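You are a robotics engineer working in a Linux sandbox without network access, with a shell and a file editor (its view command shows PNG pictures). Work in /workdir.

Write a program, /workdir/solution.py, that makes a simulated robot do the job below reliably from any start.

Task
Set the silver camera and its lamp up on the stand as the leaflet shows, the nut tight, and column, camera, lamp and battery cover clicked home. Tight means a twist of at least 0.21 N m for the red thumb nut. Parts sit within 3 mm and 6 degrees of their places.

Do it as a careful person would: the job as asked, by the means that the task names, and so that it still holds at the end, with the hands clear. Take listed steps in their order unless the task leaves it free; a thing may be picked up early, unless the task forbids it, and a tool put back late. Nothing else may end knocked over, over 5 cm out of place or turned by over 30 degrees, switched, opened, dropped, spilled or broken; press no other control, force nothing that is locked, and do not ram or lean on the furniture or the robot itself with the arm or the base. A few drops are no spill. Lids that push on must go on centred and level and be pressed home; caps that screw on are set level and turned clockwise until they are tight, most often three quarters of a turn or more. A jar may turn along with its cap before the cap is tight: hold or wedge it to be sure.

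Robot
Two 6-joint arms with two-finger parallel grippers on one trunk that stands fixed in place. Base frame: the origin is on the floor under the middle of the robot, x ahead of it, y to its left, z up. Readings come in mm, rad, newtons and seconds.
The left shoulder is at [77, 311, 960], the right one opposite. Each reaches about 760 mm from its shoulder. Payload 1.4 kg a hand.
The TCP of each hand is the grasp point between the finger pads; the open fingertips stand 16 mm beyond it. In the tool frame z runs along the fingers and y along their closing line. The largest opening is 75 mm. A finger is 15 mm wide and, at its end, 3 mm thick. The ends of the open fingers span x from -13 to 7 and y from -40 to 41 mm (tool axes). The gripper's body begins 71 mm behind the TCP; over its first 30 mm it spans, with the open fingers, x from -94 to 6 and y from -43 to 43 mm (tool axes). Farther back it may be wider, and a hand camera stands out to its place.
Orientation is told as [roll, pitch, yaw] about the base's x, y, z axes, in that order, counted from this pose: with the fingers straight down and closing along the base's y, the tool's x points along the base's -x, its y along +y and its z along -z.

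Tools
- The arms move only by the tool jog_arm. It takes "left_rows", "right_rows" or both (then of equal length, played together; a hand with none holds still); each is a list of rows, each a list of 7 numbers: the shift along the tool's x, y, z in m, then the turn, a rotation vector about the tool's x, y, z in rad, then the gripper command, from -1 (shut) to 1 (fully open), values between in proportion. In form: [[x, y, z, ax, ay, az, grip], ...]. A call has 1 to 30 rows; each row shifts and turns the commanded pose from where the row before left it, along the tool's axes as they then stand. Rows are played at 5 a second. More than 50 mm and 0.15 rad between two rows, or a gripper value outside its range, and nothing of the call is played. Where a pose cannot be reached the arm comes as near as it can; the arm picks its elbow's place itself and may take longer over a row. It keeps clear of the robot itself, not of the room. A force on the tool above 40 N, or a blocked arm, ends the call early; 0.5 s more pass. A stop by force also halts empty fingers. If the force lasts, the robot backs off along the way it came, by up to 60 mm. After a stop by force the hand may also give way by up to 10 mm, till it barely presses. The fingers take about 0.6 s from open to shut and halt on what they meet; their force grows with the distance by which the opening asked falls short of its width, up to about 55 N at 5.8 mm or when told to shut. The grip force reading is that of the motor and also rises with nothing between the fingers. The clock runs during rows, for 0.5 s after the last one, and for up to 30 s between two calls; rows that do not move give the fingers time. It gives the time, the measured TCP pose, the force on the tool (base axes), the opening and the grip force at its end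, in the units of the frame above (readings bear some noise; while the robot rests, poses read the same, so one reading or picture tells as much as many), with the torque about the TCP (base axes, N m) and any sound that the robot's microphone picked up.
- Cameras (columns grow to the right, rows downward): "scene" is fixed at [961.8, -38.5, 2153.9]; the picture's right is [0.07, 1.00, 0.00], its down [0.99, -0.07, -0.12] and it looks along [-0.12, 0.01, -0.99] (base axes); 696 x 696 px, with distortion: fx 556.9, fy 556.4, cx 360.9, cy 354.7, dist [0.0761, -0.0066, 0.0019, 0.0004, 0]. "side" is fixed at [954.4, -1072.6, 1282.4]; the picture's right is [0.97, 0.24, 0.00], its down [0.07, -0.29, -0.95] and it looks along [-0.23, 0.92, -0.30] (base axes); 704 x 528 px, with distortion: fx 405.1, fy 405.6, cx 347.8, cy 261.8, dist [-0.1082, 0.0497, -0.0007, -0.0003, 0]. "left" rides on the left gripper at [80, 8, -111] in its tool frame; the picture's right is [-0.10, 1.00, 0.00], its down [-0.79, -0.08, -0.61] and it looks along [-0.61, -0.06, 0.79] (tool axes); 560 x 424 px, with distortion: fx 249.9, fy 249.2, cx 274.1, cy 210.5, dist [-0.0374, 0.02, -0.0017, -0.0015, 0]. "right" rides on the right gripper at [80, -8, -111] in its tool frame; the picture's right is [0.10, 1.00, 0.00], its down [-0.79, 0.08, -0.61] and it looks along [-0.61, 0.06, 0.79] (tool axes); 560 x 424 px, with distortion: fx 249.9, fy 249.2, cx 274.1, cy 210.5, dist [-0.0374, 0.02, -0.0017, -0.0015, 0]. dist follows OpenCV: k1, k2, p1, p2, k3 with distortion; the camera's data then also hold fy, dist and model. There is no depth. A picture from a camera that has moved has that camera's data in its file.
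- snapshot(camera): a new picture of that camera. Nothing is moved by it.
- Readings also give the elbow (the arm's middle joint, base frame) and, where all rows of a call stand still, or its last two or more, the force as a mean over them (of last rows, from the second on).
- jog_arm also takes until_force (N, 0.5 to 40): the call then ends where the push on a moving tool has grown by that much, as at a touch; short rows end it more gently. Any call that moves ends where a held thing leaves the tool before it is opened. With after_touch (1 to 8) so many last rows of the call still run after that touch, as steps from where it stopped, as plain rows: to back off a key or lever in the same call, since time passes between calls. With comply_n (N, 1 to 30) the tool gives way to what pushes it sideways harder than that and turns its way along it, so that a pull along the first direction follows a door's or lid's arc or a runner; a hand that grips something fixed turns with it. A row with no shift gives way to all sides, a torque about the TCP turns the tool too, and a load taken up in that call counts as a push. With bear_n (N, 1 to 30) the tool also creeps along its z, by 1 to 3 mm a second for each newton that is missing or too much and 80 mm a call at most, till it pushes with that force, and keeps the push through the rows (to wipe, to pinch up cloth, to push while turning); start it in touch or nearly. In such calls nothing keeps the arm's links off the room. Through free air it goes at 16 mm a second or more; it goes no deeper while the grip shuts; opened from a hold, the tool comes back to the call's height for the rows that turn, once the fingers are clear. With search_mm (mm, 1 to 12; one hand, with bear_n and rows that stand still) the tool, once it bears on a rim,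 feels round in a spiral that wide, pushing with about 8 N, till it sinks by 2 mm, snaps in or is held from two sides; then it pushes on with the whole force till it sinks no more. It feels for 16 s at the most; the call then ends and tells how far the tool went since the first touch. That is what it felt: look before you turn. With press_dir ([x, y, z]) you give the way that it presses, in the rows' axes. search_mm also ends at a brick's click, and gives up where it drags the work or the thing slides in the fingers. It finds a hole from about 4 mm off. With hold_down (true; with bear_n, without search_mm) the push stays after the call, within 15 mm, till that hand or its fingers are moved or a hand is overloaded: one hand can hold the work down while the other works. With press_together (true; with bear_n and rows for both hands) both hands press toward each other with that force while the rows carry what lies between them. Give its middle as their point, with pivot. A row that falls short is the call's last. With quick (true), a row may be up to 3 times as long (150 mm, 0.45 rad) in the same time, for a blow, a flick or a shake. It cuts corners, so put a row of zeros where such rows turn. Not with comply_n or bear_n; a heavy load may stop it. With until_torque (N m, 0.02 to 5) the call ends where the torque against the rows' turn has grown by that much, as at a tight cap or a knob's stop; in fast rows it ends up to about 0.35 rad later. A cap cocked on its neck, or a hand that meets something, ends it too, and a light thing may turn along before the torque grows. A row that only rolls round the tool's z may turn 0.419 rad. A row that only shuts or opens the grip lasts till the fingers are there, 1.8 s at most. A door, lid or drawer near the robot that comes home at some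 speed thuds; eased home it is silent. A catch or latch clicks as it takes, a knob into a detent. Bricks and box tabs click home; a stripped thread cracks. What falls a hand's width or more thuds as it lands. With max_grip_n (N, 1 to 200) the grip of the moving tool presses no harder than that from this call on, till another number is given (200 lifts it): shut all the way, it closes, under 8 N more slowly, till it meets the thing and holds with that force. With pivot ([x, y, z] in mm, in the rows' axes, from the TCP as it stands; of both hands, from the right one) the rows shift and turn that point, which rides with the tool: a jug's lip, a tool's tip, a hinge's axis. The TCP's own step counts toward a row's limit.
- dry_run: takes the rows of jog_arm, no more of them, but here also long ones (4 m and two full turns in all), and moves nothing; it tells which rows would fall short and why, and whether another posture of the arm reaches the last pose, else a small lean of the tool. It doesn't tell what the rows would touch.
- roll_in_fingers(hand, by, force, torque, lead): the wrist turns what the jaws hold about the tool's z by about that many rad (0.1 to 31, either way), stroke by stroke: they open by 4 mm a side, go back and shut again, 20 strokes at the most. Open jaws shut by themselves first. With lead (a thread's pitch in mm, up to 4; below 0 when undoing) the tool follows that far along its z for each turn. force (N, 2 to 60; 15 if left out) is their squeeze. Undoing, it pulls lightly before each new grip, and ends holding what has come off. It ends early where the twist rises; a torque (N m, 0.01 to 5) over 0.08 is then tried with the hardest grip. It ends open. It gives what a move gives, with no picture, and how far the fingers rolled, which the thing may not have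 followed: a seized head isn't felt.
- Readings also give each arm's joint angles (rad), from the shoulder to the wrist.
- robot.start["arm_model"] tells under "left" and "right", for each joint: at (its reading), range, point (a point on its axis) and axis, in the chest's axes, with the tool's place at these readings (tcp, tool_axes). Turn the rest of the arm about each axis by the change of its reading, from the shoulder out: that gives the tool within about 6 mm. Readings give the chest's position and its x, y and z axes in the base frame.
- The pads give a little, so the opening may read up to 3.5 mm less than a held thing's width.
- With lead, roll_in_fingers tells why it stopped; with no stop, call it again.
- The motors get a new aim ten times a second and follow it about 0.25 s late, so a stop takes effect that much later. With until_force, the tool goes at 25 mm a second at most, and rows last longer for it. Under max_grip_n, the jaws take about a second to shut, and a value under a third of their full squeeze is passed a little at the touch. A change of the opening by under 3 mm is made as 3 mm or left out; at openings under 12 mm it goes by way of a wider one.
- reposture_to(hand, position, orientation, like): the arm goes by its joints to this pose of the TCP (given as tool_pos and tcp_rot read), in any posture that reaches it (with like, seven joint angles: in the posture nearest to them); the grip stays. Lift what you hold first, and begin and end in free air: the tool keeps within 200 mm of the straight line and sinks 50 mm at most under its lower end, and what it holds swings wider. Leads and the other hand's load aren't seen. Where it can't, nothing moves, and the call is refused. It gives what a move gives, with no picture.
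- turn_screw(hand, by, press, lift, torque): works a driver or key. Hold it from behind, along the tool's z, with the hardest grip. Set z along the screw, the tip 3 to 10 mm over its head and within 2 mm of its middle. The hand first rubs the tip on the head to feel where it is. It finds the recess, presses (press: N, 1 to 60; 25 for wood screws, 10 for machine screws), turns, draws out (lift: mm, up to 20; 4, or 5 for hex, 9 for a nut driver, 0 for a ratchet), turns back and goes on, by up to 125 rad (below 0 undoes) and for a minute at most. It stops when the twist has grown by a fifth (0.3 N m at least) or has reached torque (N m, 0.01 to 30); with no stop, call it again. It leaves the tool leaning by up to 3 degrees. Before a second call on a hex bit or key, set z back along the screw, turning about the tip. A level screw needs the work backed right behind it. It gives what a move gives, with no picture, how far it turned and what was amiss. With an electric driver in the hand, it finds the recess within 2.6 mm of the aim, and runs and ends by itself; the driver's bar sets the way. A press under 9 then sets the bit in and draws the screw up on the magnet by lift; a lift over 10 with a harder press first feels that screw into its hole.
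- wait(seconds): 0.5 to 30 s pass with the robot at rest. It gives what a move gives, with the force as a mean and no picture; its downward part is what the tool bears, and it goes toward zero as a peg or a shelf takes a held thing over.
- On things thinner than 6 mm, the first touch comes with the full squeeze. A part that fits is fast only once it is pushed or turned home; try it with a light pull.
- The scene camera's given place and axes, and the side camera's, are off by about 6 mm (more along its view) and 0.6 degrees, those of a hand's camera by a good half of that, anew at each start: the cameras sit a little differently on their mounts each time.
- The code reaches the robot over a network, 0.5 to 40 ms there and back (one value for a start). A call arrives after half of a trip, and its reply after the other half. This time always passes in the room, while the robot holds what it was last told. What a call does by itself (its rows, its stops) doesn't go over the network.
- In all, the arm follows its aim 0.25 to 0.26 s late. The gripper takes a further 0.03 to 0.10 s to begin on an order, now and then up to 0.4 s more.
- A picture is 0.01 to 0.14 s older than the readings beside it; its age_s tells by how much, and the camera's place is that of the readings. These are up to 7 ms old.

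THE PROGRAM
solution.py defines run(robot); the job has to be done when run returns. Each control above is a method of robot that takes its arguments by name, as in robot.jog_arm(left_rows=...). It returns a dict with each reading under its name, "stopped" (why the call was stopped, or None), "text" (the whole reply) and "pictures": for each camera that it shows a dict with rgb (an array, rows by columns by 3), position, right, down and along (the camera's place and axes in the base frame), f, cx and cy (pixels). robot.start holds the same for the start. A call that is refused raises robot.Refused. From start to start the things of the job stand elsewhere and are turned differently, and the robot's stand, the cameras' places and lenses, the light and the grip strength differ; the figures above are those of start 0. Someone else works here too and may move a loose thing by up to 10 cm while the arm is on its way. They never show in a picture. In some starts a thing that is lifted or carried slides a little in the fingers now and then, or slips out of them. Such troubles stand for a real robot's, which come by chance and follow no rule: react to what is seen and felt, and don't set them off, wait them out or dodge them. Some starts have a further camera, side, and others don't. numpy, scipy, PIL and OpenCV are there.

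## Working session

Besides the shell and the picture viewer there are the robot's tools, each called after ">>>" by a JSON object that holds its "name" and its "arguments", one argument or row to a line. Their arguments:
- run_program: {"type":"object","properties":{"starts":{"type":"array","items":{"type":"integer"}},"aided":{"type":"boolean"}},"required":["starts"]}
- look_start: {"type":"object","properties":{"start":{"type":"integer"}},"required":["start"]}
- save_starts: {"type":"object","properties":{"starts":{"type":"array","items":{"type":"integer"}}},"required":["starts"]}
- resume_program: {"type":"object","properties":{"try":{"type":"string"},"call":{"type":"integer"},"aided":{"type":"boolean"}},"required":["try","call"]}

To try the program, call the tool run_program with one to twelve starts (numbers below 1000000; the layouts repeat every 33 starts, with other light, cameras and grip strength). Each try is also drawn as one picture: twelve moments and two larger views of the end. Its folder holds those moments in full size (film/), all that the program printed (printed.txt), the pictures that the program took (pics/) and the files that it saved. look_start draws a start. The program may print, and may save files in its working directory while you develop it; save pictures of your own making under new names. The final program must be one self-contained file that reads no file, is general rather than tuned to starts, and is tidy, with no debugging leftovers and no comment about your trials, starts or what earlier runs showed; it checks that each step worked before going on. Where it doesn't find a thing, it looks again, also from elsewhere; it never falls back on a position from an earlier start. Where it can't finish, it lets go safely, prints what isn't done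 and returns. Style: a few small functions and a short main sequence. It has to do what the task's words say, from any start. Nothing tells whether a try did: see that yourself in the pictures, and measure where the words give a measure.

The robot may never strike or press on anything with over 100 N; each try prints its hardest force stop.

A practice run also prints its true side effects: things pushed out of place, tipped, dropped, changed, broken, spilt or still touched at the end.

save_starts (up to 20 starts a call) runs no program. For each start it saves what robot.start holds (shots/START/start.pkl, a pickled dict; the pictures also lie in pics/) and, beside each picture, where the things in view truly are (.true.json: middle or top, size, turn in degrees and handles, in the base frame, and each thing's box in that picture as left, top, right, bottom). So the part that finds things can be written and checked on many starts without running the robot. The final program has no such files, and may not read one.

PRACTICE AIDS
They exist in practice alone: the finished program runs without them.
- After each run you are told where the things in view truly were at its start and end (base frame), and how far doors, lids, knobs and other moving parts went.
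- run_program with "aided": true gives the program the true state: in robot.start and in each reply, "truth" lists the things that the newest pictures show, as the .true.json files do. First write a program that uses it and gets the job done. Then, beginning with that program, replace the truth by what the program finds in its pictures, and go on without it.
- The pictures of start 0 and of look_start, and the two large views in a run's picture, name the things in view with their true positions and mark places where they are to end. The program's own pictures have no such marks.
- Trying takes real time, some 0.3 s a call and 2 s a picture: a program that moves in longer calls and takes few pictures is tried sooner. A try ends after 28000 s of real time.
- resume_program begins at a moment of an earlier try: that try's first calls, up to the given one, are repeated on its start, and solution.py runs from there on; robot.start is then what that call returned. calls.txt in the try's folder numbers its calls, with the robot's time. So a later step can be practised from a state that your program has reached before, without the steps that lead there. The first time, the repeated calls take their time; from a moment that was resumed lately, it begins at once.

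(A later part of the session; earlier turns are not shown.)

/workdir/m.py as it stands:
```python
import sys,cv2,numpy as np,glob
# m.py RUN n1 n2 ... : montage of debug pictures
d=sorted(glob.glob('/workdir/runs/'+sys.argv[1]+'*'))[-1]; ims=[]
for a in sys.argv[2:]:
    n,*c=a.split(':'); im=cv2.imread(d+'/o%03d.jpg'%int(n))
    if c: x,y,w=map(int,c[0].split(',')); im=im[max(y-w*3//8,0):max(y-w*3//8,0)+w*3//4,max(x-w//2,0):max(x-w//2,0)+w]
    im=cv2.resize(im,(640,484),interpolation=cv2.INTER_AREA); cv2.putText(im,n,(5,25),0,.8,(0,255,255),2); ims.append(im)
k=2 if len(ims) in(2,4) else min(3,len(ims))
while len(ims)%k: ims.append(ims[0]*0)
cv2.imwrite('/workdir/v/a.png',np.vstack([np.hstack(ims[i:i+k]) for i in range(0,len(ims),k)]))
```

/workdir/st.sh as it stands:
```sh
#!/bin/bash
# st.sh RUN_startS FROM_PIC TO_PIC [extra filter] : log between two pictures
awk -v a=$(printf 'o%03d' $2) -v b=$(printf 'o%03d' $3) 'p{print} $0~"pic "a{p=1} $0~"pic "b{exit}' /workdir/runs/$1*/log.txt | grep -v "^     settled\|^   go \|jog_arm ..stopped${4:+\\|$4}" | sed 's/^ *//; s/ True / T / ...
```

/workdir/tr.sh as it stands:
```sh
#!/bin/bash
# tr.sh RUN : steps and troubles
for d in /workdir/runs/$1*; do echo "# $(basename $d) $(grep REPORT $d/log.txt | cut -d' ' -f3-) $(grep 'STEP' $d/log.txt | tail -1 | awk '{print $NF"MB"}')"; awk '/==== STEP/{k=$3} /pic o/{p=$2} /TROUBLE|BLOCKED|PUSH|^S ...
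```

```bash
cd /workdir && sed -i 's#/TROUBLE|BLOCKED|PUSH|^STOP|^END/{#/TROUBLE|BLOCKED|PUSH|^STOP|^END|thud|crack/ \&\& !/left the tool/{#' tr.sh && N=10 ./tr.sh 052 | cut -c1-100
```

```text
# 052_start67 off [-13.   6.] calls 40 pics 8 564MB
  s1 o023 left arm was stopped call 123
  s1 o023 bracket has left the fingers call 123
  s2 o038 nut has moved call 205
  s2 o042 nut has moved call 223
  s2 o046 nut has moved call 241
  s2 o050 nut has moved call 258
  s2 o054 nut has moved call 275
  s2 o058 nut has moved call 292
  s2 o062 nut has moved call 309
  s4 o101 lamp has left the fingers call 712
# 052_start69 off [-0. 13.] camera(5,0) calls 37 pics 7 568MB
  s2 o029 nut has moved call 156
  s2 o033 nut has moved call 176
  s2 o037 nut has moved call 197
  s2 o041 nut has moved call 217
  s2 o045 nut has moved call 237
  s2 o049 nut has moved call 257
  s10 o160 END call 1035 22:05:22
# 052_start70 off [ 2. -9.] calls 43 pics 10 750MB
  s4 o075 BLOCKED [1.7 3.2 -27.8 0.6 0.3 0.7] [-4.5 -2.5 -2.2]
  s4 o077 BLOCKED [0.2 3.9 -28.4 -0.6 0.6 0.5] [-4.4 -0.9 0.9]
  s7 o196 cover is held awkwardly call 1149
  s7 o222 STOP stopped in row 12 (right hand): the arm was blocked; the commanded pose is now the me
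  s7 o224 STOP stopped in row 12 (right hand): the arm was blocked; the commanded pose is now the me
  s10 o339 camera is not found call 1769
  s10 o369 camera is not found call 1879
  s10 o399 camera is not found call 1997
  s10 o429 camera is not found call 2103
  s10 o456 camera is not found call 2211
# 052_start71 off [13. -8.] calls 51 pics 10 555MB
  s3 o050 fingers do not get round the nut call 281
  s3 o059 fingers do not get round the nut call 380
  s7 o125 STOP stopped in row 13 (right hand): the arm was blocked; the commanded pose is now the me
  s10 o174 END call 1188 22:07:29
# 052_start72 off [14. 16.] battery2(6,0) calls 37 pics 8 518MB
  s10 o145 END call 911 22:04:18
# 052_start73 off [2. 7.] bracket(1,179) calls 40 pics 8 525MB
  s1 o018 no way to bring the bracket to its place call 95
  s1 o018 no way to bring the bracket to its place call 95
  s1 o018 no way to bring the bracket to its place call 95
  s1 o018 no way to bring the bracket to its place call 95
  s1 o018 no way to bring the bracket to its place call 95
  s1 o018 no way to bring the bracket to its place call 95
  s1 o018 no way to bring the bracket to its place call 95
  s1 o018 no way to bring the bracket to its place call 95
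  s1 o018 END call 100 21:51:06
```

```bash
cd /workdir; ./st.sh 052_start69 26 33 "fit [bfc]\|group" | head -24; echo; awk '/==== STEP 7/{p=1} /==== STEP 8/{p=0} p' runs/052_start70/log.txt | grep "ROUTE\|press\|snap\|STOP\|  slide\|seated\|TROUBLE\|SLID\|at grip" | sed 's/^ *//; s/-0\.0/0/g' | cut -c1-150 | tail -32
```

```text
pic o027 call 146
seated bracket [True, True] [0.3 -0.5 0.1 -0.1 0 -0.2]
CHECKPOINT 052_69_2 call 146
==== STEP 2 call 146 21:51:37 MB 545
ROUTE nut 0.77 right 30 [0 0 10] [0.2 0.1 -1.0]
pic o028 call 153
fit nut F q 0.80 n 103 s 0.7 [-0.2 0.1 0.2 0 0 0.2]
DOUBT nut
pic o029 call 155
TROUBLE the nut has moved call 156
found nut 0.39 [297.5 125.9 760]
fit diffuser T q 0.37 n 23 s 0.1 [0 0 0 0 0 0]
pic o030 call 163
pic o031 call 166
judge nut 2 best 0 57/0.58 51/0.54 [297.5 125.9 760]
ROUTE nut 0.77 right 30 [0 0 10] [0.3 0 -1.0]
pic o032 call 173
fit nut F q 0.80 n 105 s 1.1 [0.6 -0.3 0.6 0 -0.1 0.2]
DOUBT nut
pic o033 call 175

ROUTE cover 2.47 left 26.0 [0.0 0.0 11.3] [0.0 0 -1.0] right 58.0 [0.0 -4.0 11.3] [0.0 1.0 0.1]
at grip 14 [0.3 -0.1 -0.4 0.7 -0.4 -0.3] [0.6 0.0 -0.4]
STOP stopped in row 5 (left hand): the held thing left the tool; the commanded pose is now the measured one []
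at grip 18 [-0.4 -0.7 -0.4 0.1 -0.3 -0.3] [0.4 -0.8 0.0]
TROUBLE the cover is held awkwardly call 1149
ROUTE cover 2.38 right 58.0 [0.2 -7.3 8.4] [0 1.0 0.2] left 26.0 [0.0 0 11.3] [-0.1 0.0 1.0] right 58.0 [0.0 4.0 11.3] [0.0 1.0 0.0]
at grip 22 [-1.0 0.1 0.4 -0.2 0.4 0.5] [-1.8 1.7 -2.2]
SLID cover 10 0.43 -> 0.66 [0.1 0.1 -1.3 5.3 2.7 0.5]
at grip 26 [0.6 -1.6 1.0 -0.2 0.0 0.2] [-2.9 -0.3 -2.4]
slide [1.9 0.5 2.7 -1.2 -1.2 0.3] [1.4 1.1 0.5]
press 18 [-1.1 -0.2 1.2] [0.7 0.2 2.7 -0.5 0.3 0.6]
press 23 [0.1 0.6 1.8] [0.7 0.4 2.9 -0.1 0.6 0.5]
slide [-1.4 0.1 3.8 0.7 0.7 0.1] [0.0 -0.5 2.7]
press 18 [-0.6 1.1 1.0] [0.5 0.8 3.7 1.2 0.6 -0.3]
press 23 [2.5 0.4 0.6] [-1.4 -1.1 3.7 1.5 0.8 -0.1]
press 27 [1.1 1.4 0.9] [-0.5 -0.1 3.9 1.5 0.8 -0.1]
slide [-0.7 0.1 3.8 0.4 0.4 0.1] [-0.7 -0.5 2.1]
press 18 [-0.1 -1.0 2.3] [1.5 2.1 3.6 1.0 0.6 -0.2]
press 23 [-0.2 0.7 1.5] [2.4 2.9 3.7 1.0 0.6 -0.3]
STOP stopped in row 12 (right hand): the arm was blocked; the commanded pose is now the measured one []
slide [-0.2 2.3 0.4 0.7 0.5 -0.5] [-0.2 0.0 4.3]
press 18 [-3.1 -1.3 3.5] [-1.3 2.1 0.1 0.9 0.1 -0.6]
press 23 [-6.3 -2.9 2.6] [-0.2 3.6 0.4 1.0 -0.1 -1.2]
STOP stopped in row 12 (right hand): the arm was blocked; the commanded pose is now the measured one []
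seated cover [True, True] [-0.1 -0.5 0.3 0.2 -0.3 -0.2]
at grip 14 [-1.4 -0.3 -0.6 0.1 -0.4 0.0] [-2.5 1.6 -2.0]
[1314] jog_arm ['heard: snap']
press 18 [2.9 -1.1 3.5] 
seated cover [True] [0.3 -0.3 -0.2 0.0 2.0 -4.9]
```

```bash
cd /workdir && ./st.sh 052_start70 213 222 "group\|fit [bfdn]\|fit c[ao][lm]\|lower\|press\|STOP" | cut -c1-66 | head -32 | paste - - ; rm -f v/a.png; python m.py 052_start70 217 218
```

```text
fit lamp T q 0.52 n 462 s 0.7 [-0.4 -0.3 -0.5 0 0.1 0.1]	fit cover T q 0.61 n 249 s 1.1 [-0.1 1.3 0.3 -0.3 0 0.2]
pic o214 call 1221	watch 174 seen 0.75 across 0.98 [-37.0 226.4 -48.4]
fit lamp T q 0.49 n 235 s 0.5 [0 0 0.1 0 0 0]	fit cover T q 0.48 n 108 s 1.4 [0.2 -1.1 -0.7 0.3 0.1 -0.1]
pic o215 call 1224	fit lamp T q 0.52 n 462 s 1.1 [0.3 -0.1 -0.1 0 0 0]
fit cover T q 0.58 n 253 s 0.6 [0 0.1 0.1 0 0 0]	pic o216 call 1225
lined 28 [-0.2 0.5 29.4 0.2 0.3 0] [0.4 0.3 0.5]	lined 20.180722649198742 [-0.2 0.8 21.3 -0.1 0 -0.2] [0.6 0.4 0.9]
fit lamp T q 0.49 n 238 s 1.1 [0.2 -0.4 0 0.1 0 0]	fit cover T q 0.45 n 70 s 0.5 [0 -0.2 0 0.2 0 0]
pic o217 call 1234	fit lamp T q 0.53 n 486 s 0.6 [-0.1 0 0.1 0 0 0]
fit cover T q 0.52 n 146 s 1.0 [0 0.2 -0.2 -0.5 0 0]	pic o218 call 1235
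lined 11.0 [-0.1 -0.3 10.4 0 0.4 0] [0.2 0.2 0.2]	feel 0 [1.9 0.5 2.7 -1.2 -1.2 0.3] [1.4 1.1 0.5]
slide [1.9 0.5 2.7 -1.2 -1.2 0.3] [1.4 1.1 0.5]	fit lamp T q 0.49 n 239 s 0.6 [0 -0.1 0 0 0 0]
fit cover T q 0.46 n 71 s 0.3 [0.1 0 -0.1 0.4 0 0]	pic o219 call 1243
fit lamp T q 0.53 n 485 s 1.6 [-0.4 -0.7 -0.7 -0.1 0 0]	fit cover T q 0.55 n 149 s 1.2 [-0.1 0 0 -1.1 0 0.1]
pic o220 call 1244	lined 11.0 [0.3 -0.6 10.9 -0.1 -0.5 -0.1] [0.2 0.3 0.3]
slide [-1.4 0.1 3.8 0.7 0.7 0.1] [0 -0.5 2.7]	fit lamp T q 0.49 n 240 s 0.4 [0 0 0.1 0 0 0]
fit cover T q 0.46 n 67 s 1.1 [-0.3 -0.3 1.0 0.8 0.1 0.1]	pic o221 call 1260
```

View /workdir/v/a.png

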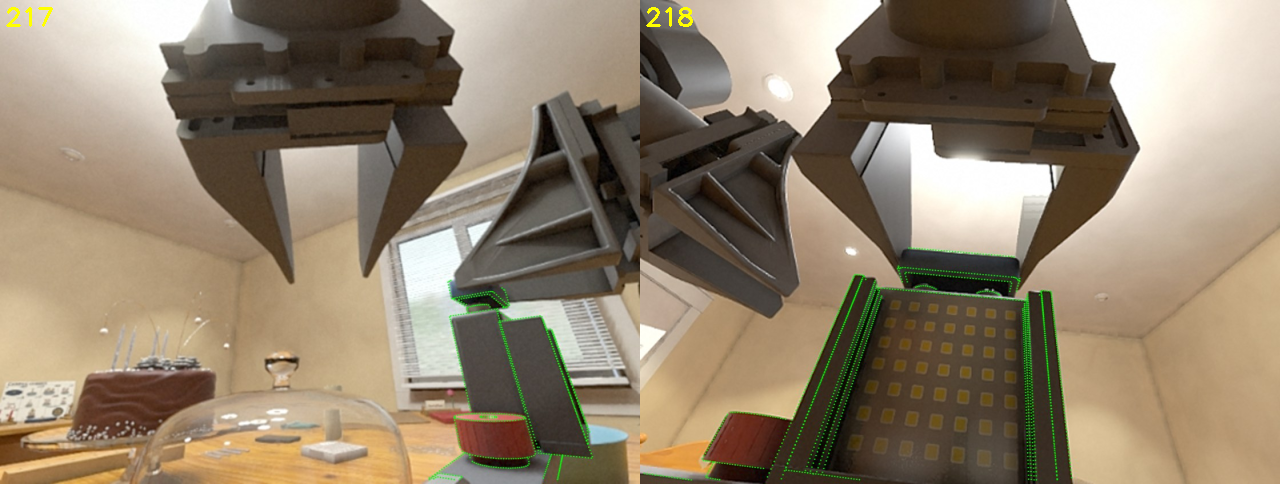

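```bash
cd /workdir && wc -l src/*.py && cat src/i_world.py
```

```text
   184 src/a_geom.py
    39 src/b_hand.py
   198 src/c_vision.py
   128 src/d_parts.py
    88 src/e_chain.py
    73 src/f_belief.py
   185 src/g_arm.py
   139 src/h_find.py
   159 src/i_world.py
   161 src/j_space.py
    89 src/k_grasp.py
   194 src/l_moves.py
   133 src/m_survey.py
   201 src/n_route.py
   308 src/o_fit.py
    68 src/p_main.py
  2347 total
# ---------------------------------------------------------------- the bench as the robot knows it

ON_TABLE = spread(1, 1, .1, .05, .05, 1)
FIT_FLOOR = spread(.12, .12, .12, .1, .1, .1)
MISSING, ROUGH, SURE = range(3)


class Part(Frame):
    def __init__(self, belief, name):
        super().__init__(belief, None, np.eye(4), np.zeros((6, 6)))
        self.name, self.shape, self.known, self.seat = name, SHAPES[name], MISSING, None

    def centre(self):
        return apply(self.place(), self.shape.middle)

    def root(self):
        return self.parent.root() if isinstance(self.parent, Part) else self

    def sliding(self, slid):
        """The spread of a held part that may have slid by about so many mm between the pads."""
        return adjoint(inv(self.T)) @ spread(slid, .1 + slid / 20, slid, .3 + slid / 5, 2.5 * slid, .3 + slid / 5) @ adjoint(inv(self.T)).T

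    def jostle(self, length):
        """Allow that the part, with what it stands on, has been pushed by about so many mm."""
        root = self.root()
        root.loosen(root.sliding(length / 3) if root.parent else lying(root.name, root.shape, root.T, length, length * .8))

    def lay(self, T, known):
        """Put the part on the table. The foot looks the same both ways round; its front is taken to face the robot."""
        if self.name == 'foot' and T[0, 1] < 0:
            T = T @ turn(Z, 180)
        self.reset(None, T, lying(self.name, self.shape, T, 3, 2))
        self.known = known


def coloured(picture, part, T, others):
    """Whether a red or blue part, at the pose T in the camera's frame, has its colour wherever the picture is light enough to tell."""
    tone, points = KINDS[part.name].tone, apply(T, core(part.shape))
    pixels = picture.project(points[View(picture, np.eye(4), []).shows(points, others)])
    pixels = pixels[picture.pick(picture.rgb.max(2), pixels) > 55]
    return tone not in ('red', 'blue') or len(pixels) < 8 or picture.pick(picture.tone(tone), pixels).mean() > .12


class Bench:
    def __init__(self, robot):
        self.robot, self.belief, self.scenery, self.spots = robot, Belief(), [], []
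        trunk = Frame(self.belief, None, np.eye(4), spread(8, 8, .1, .01, .01, .6))
        self.arms = self.left, self.right = [Arm(robot, trunk, side) for side in ('left', 'right')]
        self.left.other, self.right.other = self.right, self.left
        self.kit = {key: Part(self.belief, key.rstrip('2')) for key in (
            'foot holder bracket lamp camera cover nut battery battery2 column filter diffuser').split()}
        self.foot = self.kit['foot']
        self.scene = Frame(self.belief, None, Picture(robot.start['pictures']['scene']).told, spread(6, 6, 6, .3, .3, .5))
        for name, T in IN_HOLDER.items():
            self.kit[name].reset(self.kit['holder'], T, spread(1, 1, .3, 2.5, 2.5, 1))
            self.kit[name].known = SURE
        for arm in self.arms:
            self.fit_mount(arm, Picture(robot.start['pictures'][arm.side]))

    def known(self, least):
        return [p for p in self.kit.values() if min(p.known, p.root().known) >= least]

    @property
    def parts(self):
        return self.known(ROUGH)

    def whole(self, part):
        """The shape of a part with all that rides on it."""
        shape = Shape()
        for p in sorted(self.kit.values(), key=lambda p: p is not part):
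            if p.rides_on(part):
                shape.add(p.shape, inv(part.place()) @ p.place())
        return shape.done()

    def around(self, *but):
        """What may hide something, but for these parts and what rides on them."""
        return [(shape, T, 1) for shape, T in self.scenery] + [
            (p.shape, p.place(), 1) for p in self.parts if not any(p.rides_on(b) for b in but)]

    def fit_mount(self, arm, picture):
        """Find how the hand camera sits, from the outline of the fingers."""
        fingers = Shape()
        for shape, T in gripper(np.eye(4), arm.opening)[:2]:
            fingers.add(shape, T)
        fingers.done().solids = []
        prior, _, cov = self.belief.relative(arm.camera, arm)
        fit = locate(picture, fingers, prior, cov)
        if fit and fit.quality > .2:
            self.belief.measure(arm.camera, arm, fit.T, fit.info, fit.pull, FIT_FLOOR)

    def hands(self, own=None, *holders):
        """The hands and arms as things that hide others. Best known are a camera's own hand and the one that holds the part."""
        pieces = [(shape, T, 1.5 if arm in (own, *holders) else 6) for arm in self.arms for shape, T in gripper(arm.place(), arm.opening)]
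        return pieces + [(shape, T, 0) for arm in self.arms if arm is not own for shape, T in body(arm)[3:]]

    def occluders(self, camera, but):
        things = [(p.shape, p.place(), -.1 if p.parent in but or any(b.parent is p for b in but) else 1) for p in self.parts if p not in but]
        view = inv(camera.place())
        return [(shape, view @ T, margin) for shape, T, margin in self.hands(camera.parent, *[b.parent for b in but]) + things + self.around(*self.parts)]

    def snapshot(self, name):
        return Picture(self.robot.snapshot(camera=name)['pictures'][name])

    def fit_part(self, picture, camera, part):
        """Fit a part and tell whether it is there. One picture tells little of its distance; a held part may have slid."""
        prior, _, cov = self.belief.relative(camera, part)
        others, ray = self.occluders(camera, [part]), np.r_[part.shape.middle - inv(prior)[:3, 3], 0, 0, 0]
        along = np.outer(unit(ray), unit(ray))
        fit = locate(picture, part.shape, prior, cov + 2 * FIT_FLOOR, others)
        for slid in (4, 10) if fit and isinstance(part.parent, Arm) else ():
            across = np.linalg.inv(np.linalg.inv(cov + part.sliding(slid)) + along * 25 / slid ** 2)
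            wider = fit.quality < .5 and locate(picture, part.shape, prior, across, others)
            if wider and wider.amount > 25 and wider.quality > max(fit.quality + .15, .33) and coloured(picture, part, wider.T, others):
                log('   SLID', part.name, slid, '%.2f -> %.2f' % (fit.quality, wider.quality), sc(inv(prior) @ wider.T))
                part.loosen(part.sliding(slid))
                fit = wider
        good = (bool(fit) and fit.quality > .28 + .02 * max(20 - fit.amount, 0) and fit.amount > 10 and fit.surprise < 6
                and (isinstance(part.parent, Arm) or coloured(picture, part, fit.T, others)))
        if fit and fit.amount and (not good or fit.surprise > 2 or part.parent): log('   fit', part.name, good, 'q %.2f n %d s %.1f' % (fit.quality, fit.amount, fit.surprise), twist_of(inv(prior) @ fit.T) / [1, 1, 1, DEG, DEG, DEG])
        if good:
            self.belief.measure(camera, part, fit.T, fit.info, fit.pull, FIT_FLOOR + along * (ray @ ray) * (.2 / part.shape.radius) ** 2)
        return good

    def extents(self, picture, camera, parts):
        """How much of each part's outline a picture should show, the largest first."""
        sizes = {p: Outline(picture, p.shape, inv(camera.place()) @ p.place(), self.occluders(camera, [p])).weight.sum() for p in parts}
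        return {p: sizes[p] for p in sorted(parts, key=sizes.get, reverse=True) if sizes[p] > 10}

    def fit_group(self, picture, camera, least=ROUGH):
        """Find the camera's rough place from all standing parts at once."""
        sizes = self.extents(picture, camera, [p for p in self.known(least) if not p.root().parent])
        if sum(sizes.values()) < 80:
            return False
        anchor, group = next(iter(sizes)), Shape()
        for p in sizes:
            group.add(p.shape, inv(anchor.place()) @ p.place())
        prior, _, cov = self.belief.relative(camera, anchor)
        fit = locate(picture, group.done(), prior, cov, self.occluders(camera, list(sizes)))
        if fit: log('   group', anchor.name, 'q %.2f n %d s %.1f' % (fit.quality, fit.amount, fit.surprise), twist_of(inv(prior) @ fit.T) / [1, 1, 1, DEG, DEG, DEG])
        if not fit or fit.quality < .2:
            return False
        self.belief.measure(camera, anchor, fit.T, fit.info, fit.pull, spread(1.5, 1.5, 1.5, .5, .5, .5))
        return True

    def look(self, arm, group=False):
        """Take a picture and fit the parts in it. It returns the view, and doubts what should show but does not."""
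        picture = self.snapshot(arm.side)
        placed = group and self.fit_group(picture, arm.camera)
        sizes = self.extents(picture, arm.camera, self.known(SURE))
        seen = [p for p in sizes if self.fit_part(picture, arm.camera, p)]
        for root in {p.root() for p in sizes if not p.root().parent}:
            expected, found = (sum(sizes[p] for p in some if p.root() is root) for some in (sizes, seen))
            if expected > 70 and found < .3 * expected:
                log('   DOUBT', root.name)
                root.known = ROUGH
        debug_picture(self, picture, arm.camera)
        view = View(picture, arm.camera.place(), self.hands(arm))
        view.seen, view.placed = seen, placed or bool(seen)
        return view
```

```bash
cd /workdir && cat src/o_fit.py src/p_main.py
```

```text
# ---------------------------------------------------------------- putting parts in their places

WATCHES = np.array([turn(Z, azimuth) @ turn(Y, -tilt) @ FINGERS_DOWN @ turn(Z, roll) @ pose([-80, 0, 111] - away * unit([-low, aside, 1]))
                    for azimuth, tilt, roll, low, aside, away in RANDOM.uniform([-150, 15, -70, .2, -.6, 150], [150, 90, 70, .45, .6, 330], (6000, 6))])


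class Seat:
    """Where a part belongs on its base, and three heights over it: clear of everything, first touch, and for letting go."""

    def __init__(self, part, base, place, clear, depth, drops=(0,), snaps=False):
        self.part, self.base, self.T, self.clear, self.depth, self.drops, self.snaps = part, base, pose(place), clear, depth, drops, snaps
        self.entered = self.clicked = False
        self.tries, part.seat = 0, self

    def final(self):
        """Where the part will be once its base is in place too."""
        return (self.base.seat.final() if self.base.seat else self.base.place()) @ self.T

    def place(self, height=0):
        return self.base.place() @ self.T @ shift(z=height)

    def error(self):
        """The part's offset from home (mm and rad), in the seat's axes."""
        return twist_of(inv(self.place()) @ self.part.place())

    def height(self):
        return self.error()[2]

    def astray(self):
        return np.hypot(*self.error()[:2])

    def home(self):
        return self.clicked if self.snaps else self.astray() < 3.5 and self.height() < 3 and abs(self.error()[3:5]).max() < 5 * DEG


def watch(bench, arm, seat, tools):
    """Bring a free hand to where its camera sees the seat from another side, clear of the other hand at these tool poses."""
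    worker, hover = arm.other, seat.place(seat.depth + 3)
    target, busy = hover[:3, 3], [arm_obstacles(worker, worker.solve(T)[0], eased(worker.width)) for T in tools]
    q, slack = arm.solve(pose(target) @ WATCHES)
    ok = slack > .12
    ok[ok] = clearance(arm_clouds(arm, q[ok], arm.opening), obstacles(bench) + sum(busy, []), 39, 38) > 38
    if ok.any():
        eyes = (pose(target) @ WATCHES[ok] @ arm.camera.T)[:, :3, 3]
        stand = [p for p in bench.parts if p.root() is bench.foot and p is not seat.part]
        near = np.concatenate([apply(p.place(), PART_CLOUDS[p.name].points) for p in stand])
        near = near[np.argsort(np.linalg.norm(near - target, axis=1))[:180:12]]
        seen = (share_seen(apply(hover, core(seat.part.shape)), eyes, busy[0] + [(p.shape, p.place()) for p in stand])
                * share_seen(near, eyes, busy[0] + [(seat.part.shape, hover)]))
        across = np.linalg.norm(np.cross(unit(eyes - target), unit(apply(tools[0], worker.camera.T[:3, 3]) - target)), axis=1)
        gain = (seen + .05) * (across + .3) / np.linalg.norm(eyes - target, axis=1) * RANDOM.uniform(.8, 1, len(eyes))
        log('  watch', ok.sum(), 'seen %.2f across %.2f' % (seen[gain.argmax()], across[gain.argmax()]), eyes[gain.argmax()] - target)
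        with contextlib.suppress(Trouble):
            go(bench, arm, q[ok][gain.argmax()], sum(busy, []), alone=True)


def eyes_on(arm):
    """The working hand and, if it is watching, the other."""
    return [eye for eye in (arm.other, arm) if not eye.parked]


def line_up(bench, arm, seat, height, look):
    """Bring the held part to a height over its seat, and tell whether it got there."""
    part = seat.part
    arm.line(seat.place(height) @ inv(part.T), step=6)
    arm.settle(seat.place(height), part.T, tries=4)
    if look:
        part.loosen(part.sliding(.5))
        must_see(bench, seat.base, *eyes_on(arm))
        arm.settle(seat.place(height), part.T)
    log('  lined', height, sc(inv(seat.place()) @ part.place()), np.sqrt(bench.belief.relative(seat.base, part)[2].diagonal()[:3]))
    return seat.astray() < 3 and abs(seat.height() - height) < 4


def guide_in(bench, arm, seat, doubt):
    """Lower the held part onto its seat, at first without pushing, then nudge it toward the middle; tell whether it sank in."""
    part, mouth, aside = seat.part, seat.depth, np.r_[RANDOM.uniform(-doubt, doubt, 2), 0]
    for height in np.linspace(seat.height(), mouth + 3, int(abs(seat.height() - mouth - 3) / 15) + 2)[1:]:
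        if not any(line_up(bench, arm, seat, height, height < mouth + 4) for _ in range(2)):
            return False
    arm.settle(seat.place(mouth + 2) @ pose(aside), part.T, tolerance=(.5, .5, 1.2, 1.2, 1.2, 1))
    for height in np.arange(mouth - 1, max(mouth - 12, -2), -2.5):
        arm.bear(seat.place(height) @ pose(aside), part.T, 0 * Z)
        log('  lower', sc(inv(seat.place()) @ part.place()), arm.wrench[:3])
        if seat.height() > height + 3:
            break
    for k, side_force in enumerate((0, 1.5, 2, 0, 2, 2.5)):
        if seat.height() < mouth - 3 or seat.astray() > 4:
            break
        if k == 3:
            must_see(bench, seat.base, *eyes_on(arm))
        error = seat.error()
        push = unit(aside - error[:3] * [1, 1, 0]) * side_force - 4 * Z
        arm.bear(seat.place(error[2] - 2) @ shift(*error[:2] * (k == 0)), part.T, seat.place()[:3, :3] @ push, rows=2)
        log('  feel', k, sc(inv(seat.place()) @ part.place()), arm.wrench[:3])
    return seat.height() < mouth - 3 and seat.astray() < 4


def slide_down(arm, seat, height):
    """Let the part run down its guide under a light push, as far as it will; tell whether it kept to the guide."""
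    for force in (3, 3, 3, 3, 3, 4, 5, 6, 7):
        left = seat.height() - height
        log('  slide', sc(inv(seat.place()) @ seat.part.place()), arm.wrench[:3])
        if left < 1.5 or seat.astray() > 7:
            break
        arm.bear(seat.place(height + max(left - 10, 0)), seat.part.T, -Z * force * (left < 30 or force > 3), rows=3)
    return seat.astray() < 7


def press(arm, at, forces):
    """Push down with each force in turn, easing off in between, until something clicks."""
    for force in forces:
        rest, effort = arm.q + arm.neutral(), arm.effort(-Z * force, at)
        effort += np.clip(effort, -arm.lag, arm.lag)
        if arm.clicked or arm.command(rest + np.outer([.2, .4, .6, .8, 1, 1, .8, .6, .4, .2, .05], effort))['stopped']:
            break
        log('  press', force, arm.wrench[:3], sc(inv(arm.held.seat.place()) @ arm.held.place()) if arm.held else '')
    return arm.clicked


def check_seated(bench, arm, seat):
    """See how the part sits on its base. Unless it has clicked or is all but hidden in its bore, it has to show."""
    part, left = seat.part, max(seat.height(), 6)
    bench.foot.loosen(ON_TABLE)
    for height, doubt in ((0, 2), (left, left / 2))[:2 - seat.clicked]:
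        part.reset(seat.base, seat.T @ shift(z=height), spread(.8, .8, doubt, 1, 1, 2))
        part.known = SURE
        seen = [part in bench.look(eye).seen for eye in eyes_on(arm)]
        log('  seated', part.name, seen, sc(inv(seat.place()) @ part.place()))
        if any(seen):
            return
    part.reset(seat.base, seat.T, spread(.4, .4, 2, 1, 1, 1))
    if not seat.clicked and part.name != 'battery':
        part.lay(part.place(), MISSING)
        raise Trouble('the %s is not seen in its place' % part.name)


def look_at_seat(bench, seat):
    """Check once more, from a new side, that a part is in its seat."""
    arm = bench.arms[RANDOM.integers(2)]
    park(bench, arm.other)
    watch(bench, arm, seat, [arm.other.place()])
    check_seated(bench, arm, seat)


def insert(bench, arm, seat, drop):
    """Try a few times to get the held part all the way in; tell whether it is in its guide at least."""
    forces = (18, 23, 27, 31) if seat.snaps and arm.width != LENS else ()
    inside = arm.clicked = False
    for attempt in range(4):
        inside = guide_in(bench, arm, seat, .35 * attempt) and slide_down(arm, seat, drop + 3 * seat.snaps)
        if arm.clicked or inside and (not forces or press(arm, seat.part.T, forces[:2 + attempt])):
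            return True
    return inside


def put_in(bench, arm, seat):
    """Carry the held part to its seat, guide it in and let go."""
    part = seat.part
    cost, which, drop = (a[0] for a in placing(bench, arm, seat, inv(part.T)[None], np.array([arm.width]), True))
    require(np.isfinite(cost), 'the %s is held awkwardly' % part.name)
    seat.T, seat.entered = seat.T @ which, False
    park(bench, arm.other)
    go(bench, arm, arm.solve(seat.place(seat.clear) @ inv(part.T))[0])
    check_held(bench, arm)
    tool = seat.place(drop) @ inv(part.T)
    watch(bench, arm.other, seat, [up(seat.depth + 3 - drop)(tool), back(45)(tool), up(seat.clear - drop)(tool)])
    try:
        must_see(bench, seat.base, *eyes_on(arm))
        line_up(bench, arm, seat, seat.clear, False)
        require(seat.astray() < 8 and insert(bench, arm, seat, drop) and filled(arm), 'the %s does not go in' % part.name)
    except Trouble:
        if arm.held:
            arm.line(up(seat.clear - seat.height())(arm.place()), step=6)
            if seat.tries % 2 == 0 and filled(arm):
                put_down(bench, arm)
        raise
    seat.entered, seat.clicked = True, seat.snaps and arm.clicked
    let_go(arm, seat.base)
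    check_seated(bench, arm, seat)


def tamp(bench, seat):
    """Press on top of a part that sits in its seat but is not home, with the tips of the shut fingers."""
    part, tip = seat.part, shift(z=16)
    top = part.shape.corners[abs(part.shape.corners[:, 0]) < 30, 2].max(initial=part.shape.solids[0][1][:, 2].max())
    tools = pose(apply(part.place(), Z * (top + 7))) @ POKES
    costs = [ease_of(arm, tools, np.zeros(len(tools)), [back(0), back(45)], obstacles(bench)) + tools[:, 2, 2] for arm in bench.arms]
    require(np.isfinite(costs).any(), 'no way to press on the %s' % part.name)
    side, best = np.unravel_index(np.argmin(costs), np.shape(costs))
    arm, hold = bench.arms[side], inv(part.place()) @ tools[best]
    park(bench, arm.other)
    approach(bench, arm, part, hold, 0)
    spot = arm.place() @ tip
    for depth in np.arange(4, 11 + seat.height(), 4):
        arm.bear(shift(z=-depth) @ spot, tip, 0 * Z)
    arm.clicked = False
    seat.clicked = press(arm, tip, (18, 23, 27, 31, 34) if seat.snaps else (6,)) and seat.snaps
    arm.line(shift(z=8) @ arm.place() @ shift(z=-40), step=8, hold=2)
    check_seated(bench, arm, seat)


def install(bench, seat):
    """Do one step of the leaflet, or what is left of it. A part that will not go home is pressed on and set in afresh by turns."""
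    part, seat.tries = seat.part, seat.tries + 1
    require(bench.foot.known == SURE, 'the foot is not found')
    if seat.entered and part.known == MISSING:
        look_at_seat(bench, seat)
    require(part.known == SURE, 'the %s is not found' % part.name)
    if part.parent is not seat.base or not seat.home() and seat.tries % 2 == 0:
        put_in(bench, fetch(bench, seat), seat)
    if not seat.home():
        tamp(bench, seat)
    require(seat.home(), 'the %s is not home' % part.name)
    part.reset(seat.base, seat.T @ shift(z=np.clip(seat.height(), -5, 0) if part.name == 'nut' else 0), spread(.2, .2, .2, .2, .2, .5))


# ---------------------------------------------------------------- the thumb nut

def nut_hold(azimuth, tilt):
    return shift(z=10.5) @ turn(Z, azimuth) @ turn(Y, -tilt) @ FINGERS_DOWN @ FINGERTIP


def plan_strokes(bench, nut):
    """The arm and the holds, 20 degrees apart and clockwise, that give the longest free stroke."""
    options = []
    for arm, tilt in itertools.product(bench.arms, (30, 38, 45, 52, 60)):
        holds = np.array([inv(pose(R=nut.place()[:3, :3])) @ nut_hold(a, tilt) for a in range(180, -180, -5)])
        costs = ease_of(arm, nut.place() @ holds, np.full(len(holds), 46), [back(0), back(45), up(9.1 - nut.T[2, 3])], obstacles(bench, nut))
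        for free, run in itertools.groupby(range(len(holds)), lambda i: costs[i] < np.inf):
            run = list(run)
            margin = max(len(run) - 25, 4) // 2
            options.append((free * min(len(run), 29) - abs(tilt - 42) / 10, arm, holds[run[margin:-margin][:25:4]]))
    _, arm, holds = max(options, key=lambda option: option[0])
    require(len(holds) > 1, 'no room to turn the nut')
    return arm, holds


def twist_by(arm, nut, hold, degrees, push=0):
    """Turn the hand about the nut's axis, from the hold on; return the torque that is then felt."""
    steps = np.linspace(0, degrees, int(abs(degrees) / 7) + 2)[1:]
    arm.follow(arm.solve(np.array([nut.place() @ turn(Z, a) @ hold for a in steps]))[0], push=-Z * push)
    return arm.wrench[5]


def tight(felt):
    return np.mean(felt[-2:]) > .33 or np.mean(felt[-5:]) > .28


def fasten(bench, seat):
    """Put the nut on, unless it is seen to be on already, and tighten it."""
    if not (seat.entered and seat.part.parent is seat.base and seat.home()):
        install(bench, seat)
    try:
        screw_tight(bench, seat.part)
    except Trouble:
        look_at_seat(bench, seat)
        raise


def screw_tight(bench, nut):
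    """Run the nut down stroke by stroke, and in small steps once the twist grows, until it is tight."""
    arm, holds = plan_strokes(bench, nut)
    park(bench, arm.other)
    approach(bench, arm, nut, holds[0], wide(30))
    idle = [[twist_by(arm, nut, hold, -20)] for hold in holds[:-1]]
    log('  air', np.ravel(idle) / 10)
    turned, felt = 20 * len(idle), [0] * 5
    for stroke in range(240 // len(holds)):
        twist_by(arm, nut, turn(Z, -turned) @ holds[0], turned)
        arm.resync()
        bench.foot.loosen(ON_TABLE)
        must_see(bench, nut, arm)
        arm.settle(nut.place() @ holds[0], tolerance=(1.5, 1, 1.5, 2.5, 2.5, 2.5), tries=3)
        require(abs(inv(nut.place() @ holds[0]) @ arm.place())[:3, 3].max() < 6, 'the fingers do not get round the nut')
        close_on(arm, nut, 30, 30)
        turned = 0; first = len(felt)
        while turned < 20 * len(idle) and not tight(felt):
            readings, fine = idle[turned // 20], max(felt[-3:]) > .11
            step = 5 if fine else 20 - turned % 20
            torque = twist_by(arm, nut, turn(Z, -turned) @ holds[0], -step, 4 if fine else 1)
            turned += step
            felt.append(torque - np.median(readings))
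            if felt[-1] < .11 and not fine:
                readings.append(torque)
        log('  stroke', stroke, np.array(felt[first:]) / 10, arm.squeeze, sc(inv(nut.place() @ turn(Z, -turned) @ holds[0]) @ arm.place())[:3])
        arm.command([arm.q + arm.neutral()])
        nut.T = nut.T @ shift(z=-min(turned / 360, nut.T[2, 3] - 9.1))
        if tight(felt):
            break
        arm.set_grip(42)
    withdraw(arm)
    require(tight(felt), 'the nut does not get tight')


def seats_of(parts):
    """The leaflet's steps, in their order."""
    foot, bracket, lamp = parts['foot'], parts['bracket'], parts['lamp']
    return [Seat(parts['column'], foot, (0, 0, 12.3), 54, 32.7, snaps=True),
            Seat(bracket, foot, (0, 0, 122.5), 39, 7),
            Seat(parts['nut'], bracket, (0, 0, 14.5), 27, 5.3),
            Seat(lamp, bracket, (60, 0, 9.1), 32, 7.9, snaps=True),
            Seat(parts['battery'], lamp, (15, 0, 27.5), 64, 42.5, (3, 8, 14)),
            Seat(parts['battery2'], lamp, (-15, 0, 27.5), 64, 42.5, (3, 8, 14)),
            Seat(parts['cover'], lamp, (0, 0, 70), 28, 8, snaps=True),
            Seat(parts['filter'], lamp, (0, -20, 4.3), 95, 57.7, (0, 6, 14)),
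            Seat(parts['diffuser'], lamp, (0, -28, 4.3), 99, 57.7, (0, 6, 14)),
            Seat(parts['camera'], bracket, (-68, 0, 9.1), 33, 7.9, snaps=True)]
# ---------------------------------------------------------------- the job

def move_aside(bench, part, built):
    """Move a loose part to a spot that stays free; tell whether that could be done."""
    for hold in ways_to_take(bench, part.name, part.place(), obstacles(bench, part))[:24:8]:
        spot = free_spot(bench, part, hold, built)
        if spot is not None:
            pick_up(bench, part, hold)
            put_down(bench, hold.arm, spot)
            survey(bench)
            return True
    return False


def make_room(bench, seats):
    """Where the growing stand would shut a loose part in, move that part or its neighbour aside now."""
    require(bench.foot.known, 'the foot is not found')
    empty_hands(bench)
    loose = [seat.part for seat in seats if seat.part.known and not seat.part.parent]
    for k, part in enumerate(seat.part for seat in seats):
        def free_without(*gone):
            built = [(seat.part.shape, seat.final()) for seat in seats[:k]]
            return ways_to_take(bench, part.name, part.place(), obstacles(bench, *gone, *[seat.part for seat in seats[:k + 1]]) + built)

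        if part in loose and not free_without():
            near = sorted(loose, key=lambda p: np.linalg.norm(p.centre() - part.centre()))[:3]
            any(move_aside(bench, p, [(seat.part.shape, seat.final()) for seat in seats] + [(part.shape, part.place())])
                for p in near if p is part or free_without(p))


def persist(bench, step, *arguments):
    """Try a step until it works; before each try, see what the hands hold and look for whatever is in doubt."""
    for _ in range(8):
        try:
            for arm in bench.arms:
                if arm.held:
                    check_held(bench, arm)
            survey(bench)
            step(bench, *arguments)
            return True
        except (Trouble, bench.robot.Refused) as trouble:
            print('Trouble: %s.' % trouble)
            log('TROUBLE', trouble, 'call', _CALLS[0])
    return False


def empty_hands(bench):
    for arm in bench.arms:
        if arm.held:
            put_down(bench, arm)


def hands_off(bench):
    empty_hands(bench)
    for arm in bench.arms:
        park(bench, arm)


def run(robot):
    bench = Bench(robot)
    left = seats_of(bench.kit)
    find_scenery(bench)
    persist(bench, make_room, left)
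    while left and persist(bench, fasten if left[0].part.name == 'nut' else install, left[0]):
        left.pop(0)
    with contextlib.suppress(Trouble, robot.Refused):
        hands_off(bench)
    print('Not done: %s.' % ', '.join('the ' + seat.part.name for seat in left) if left else 'The camera and its lamp are set up.')
```

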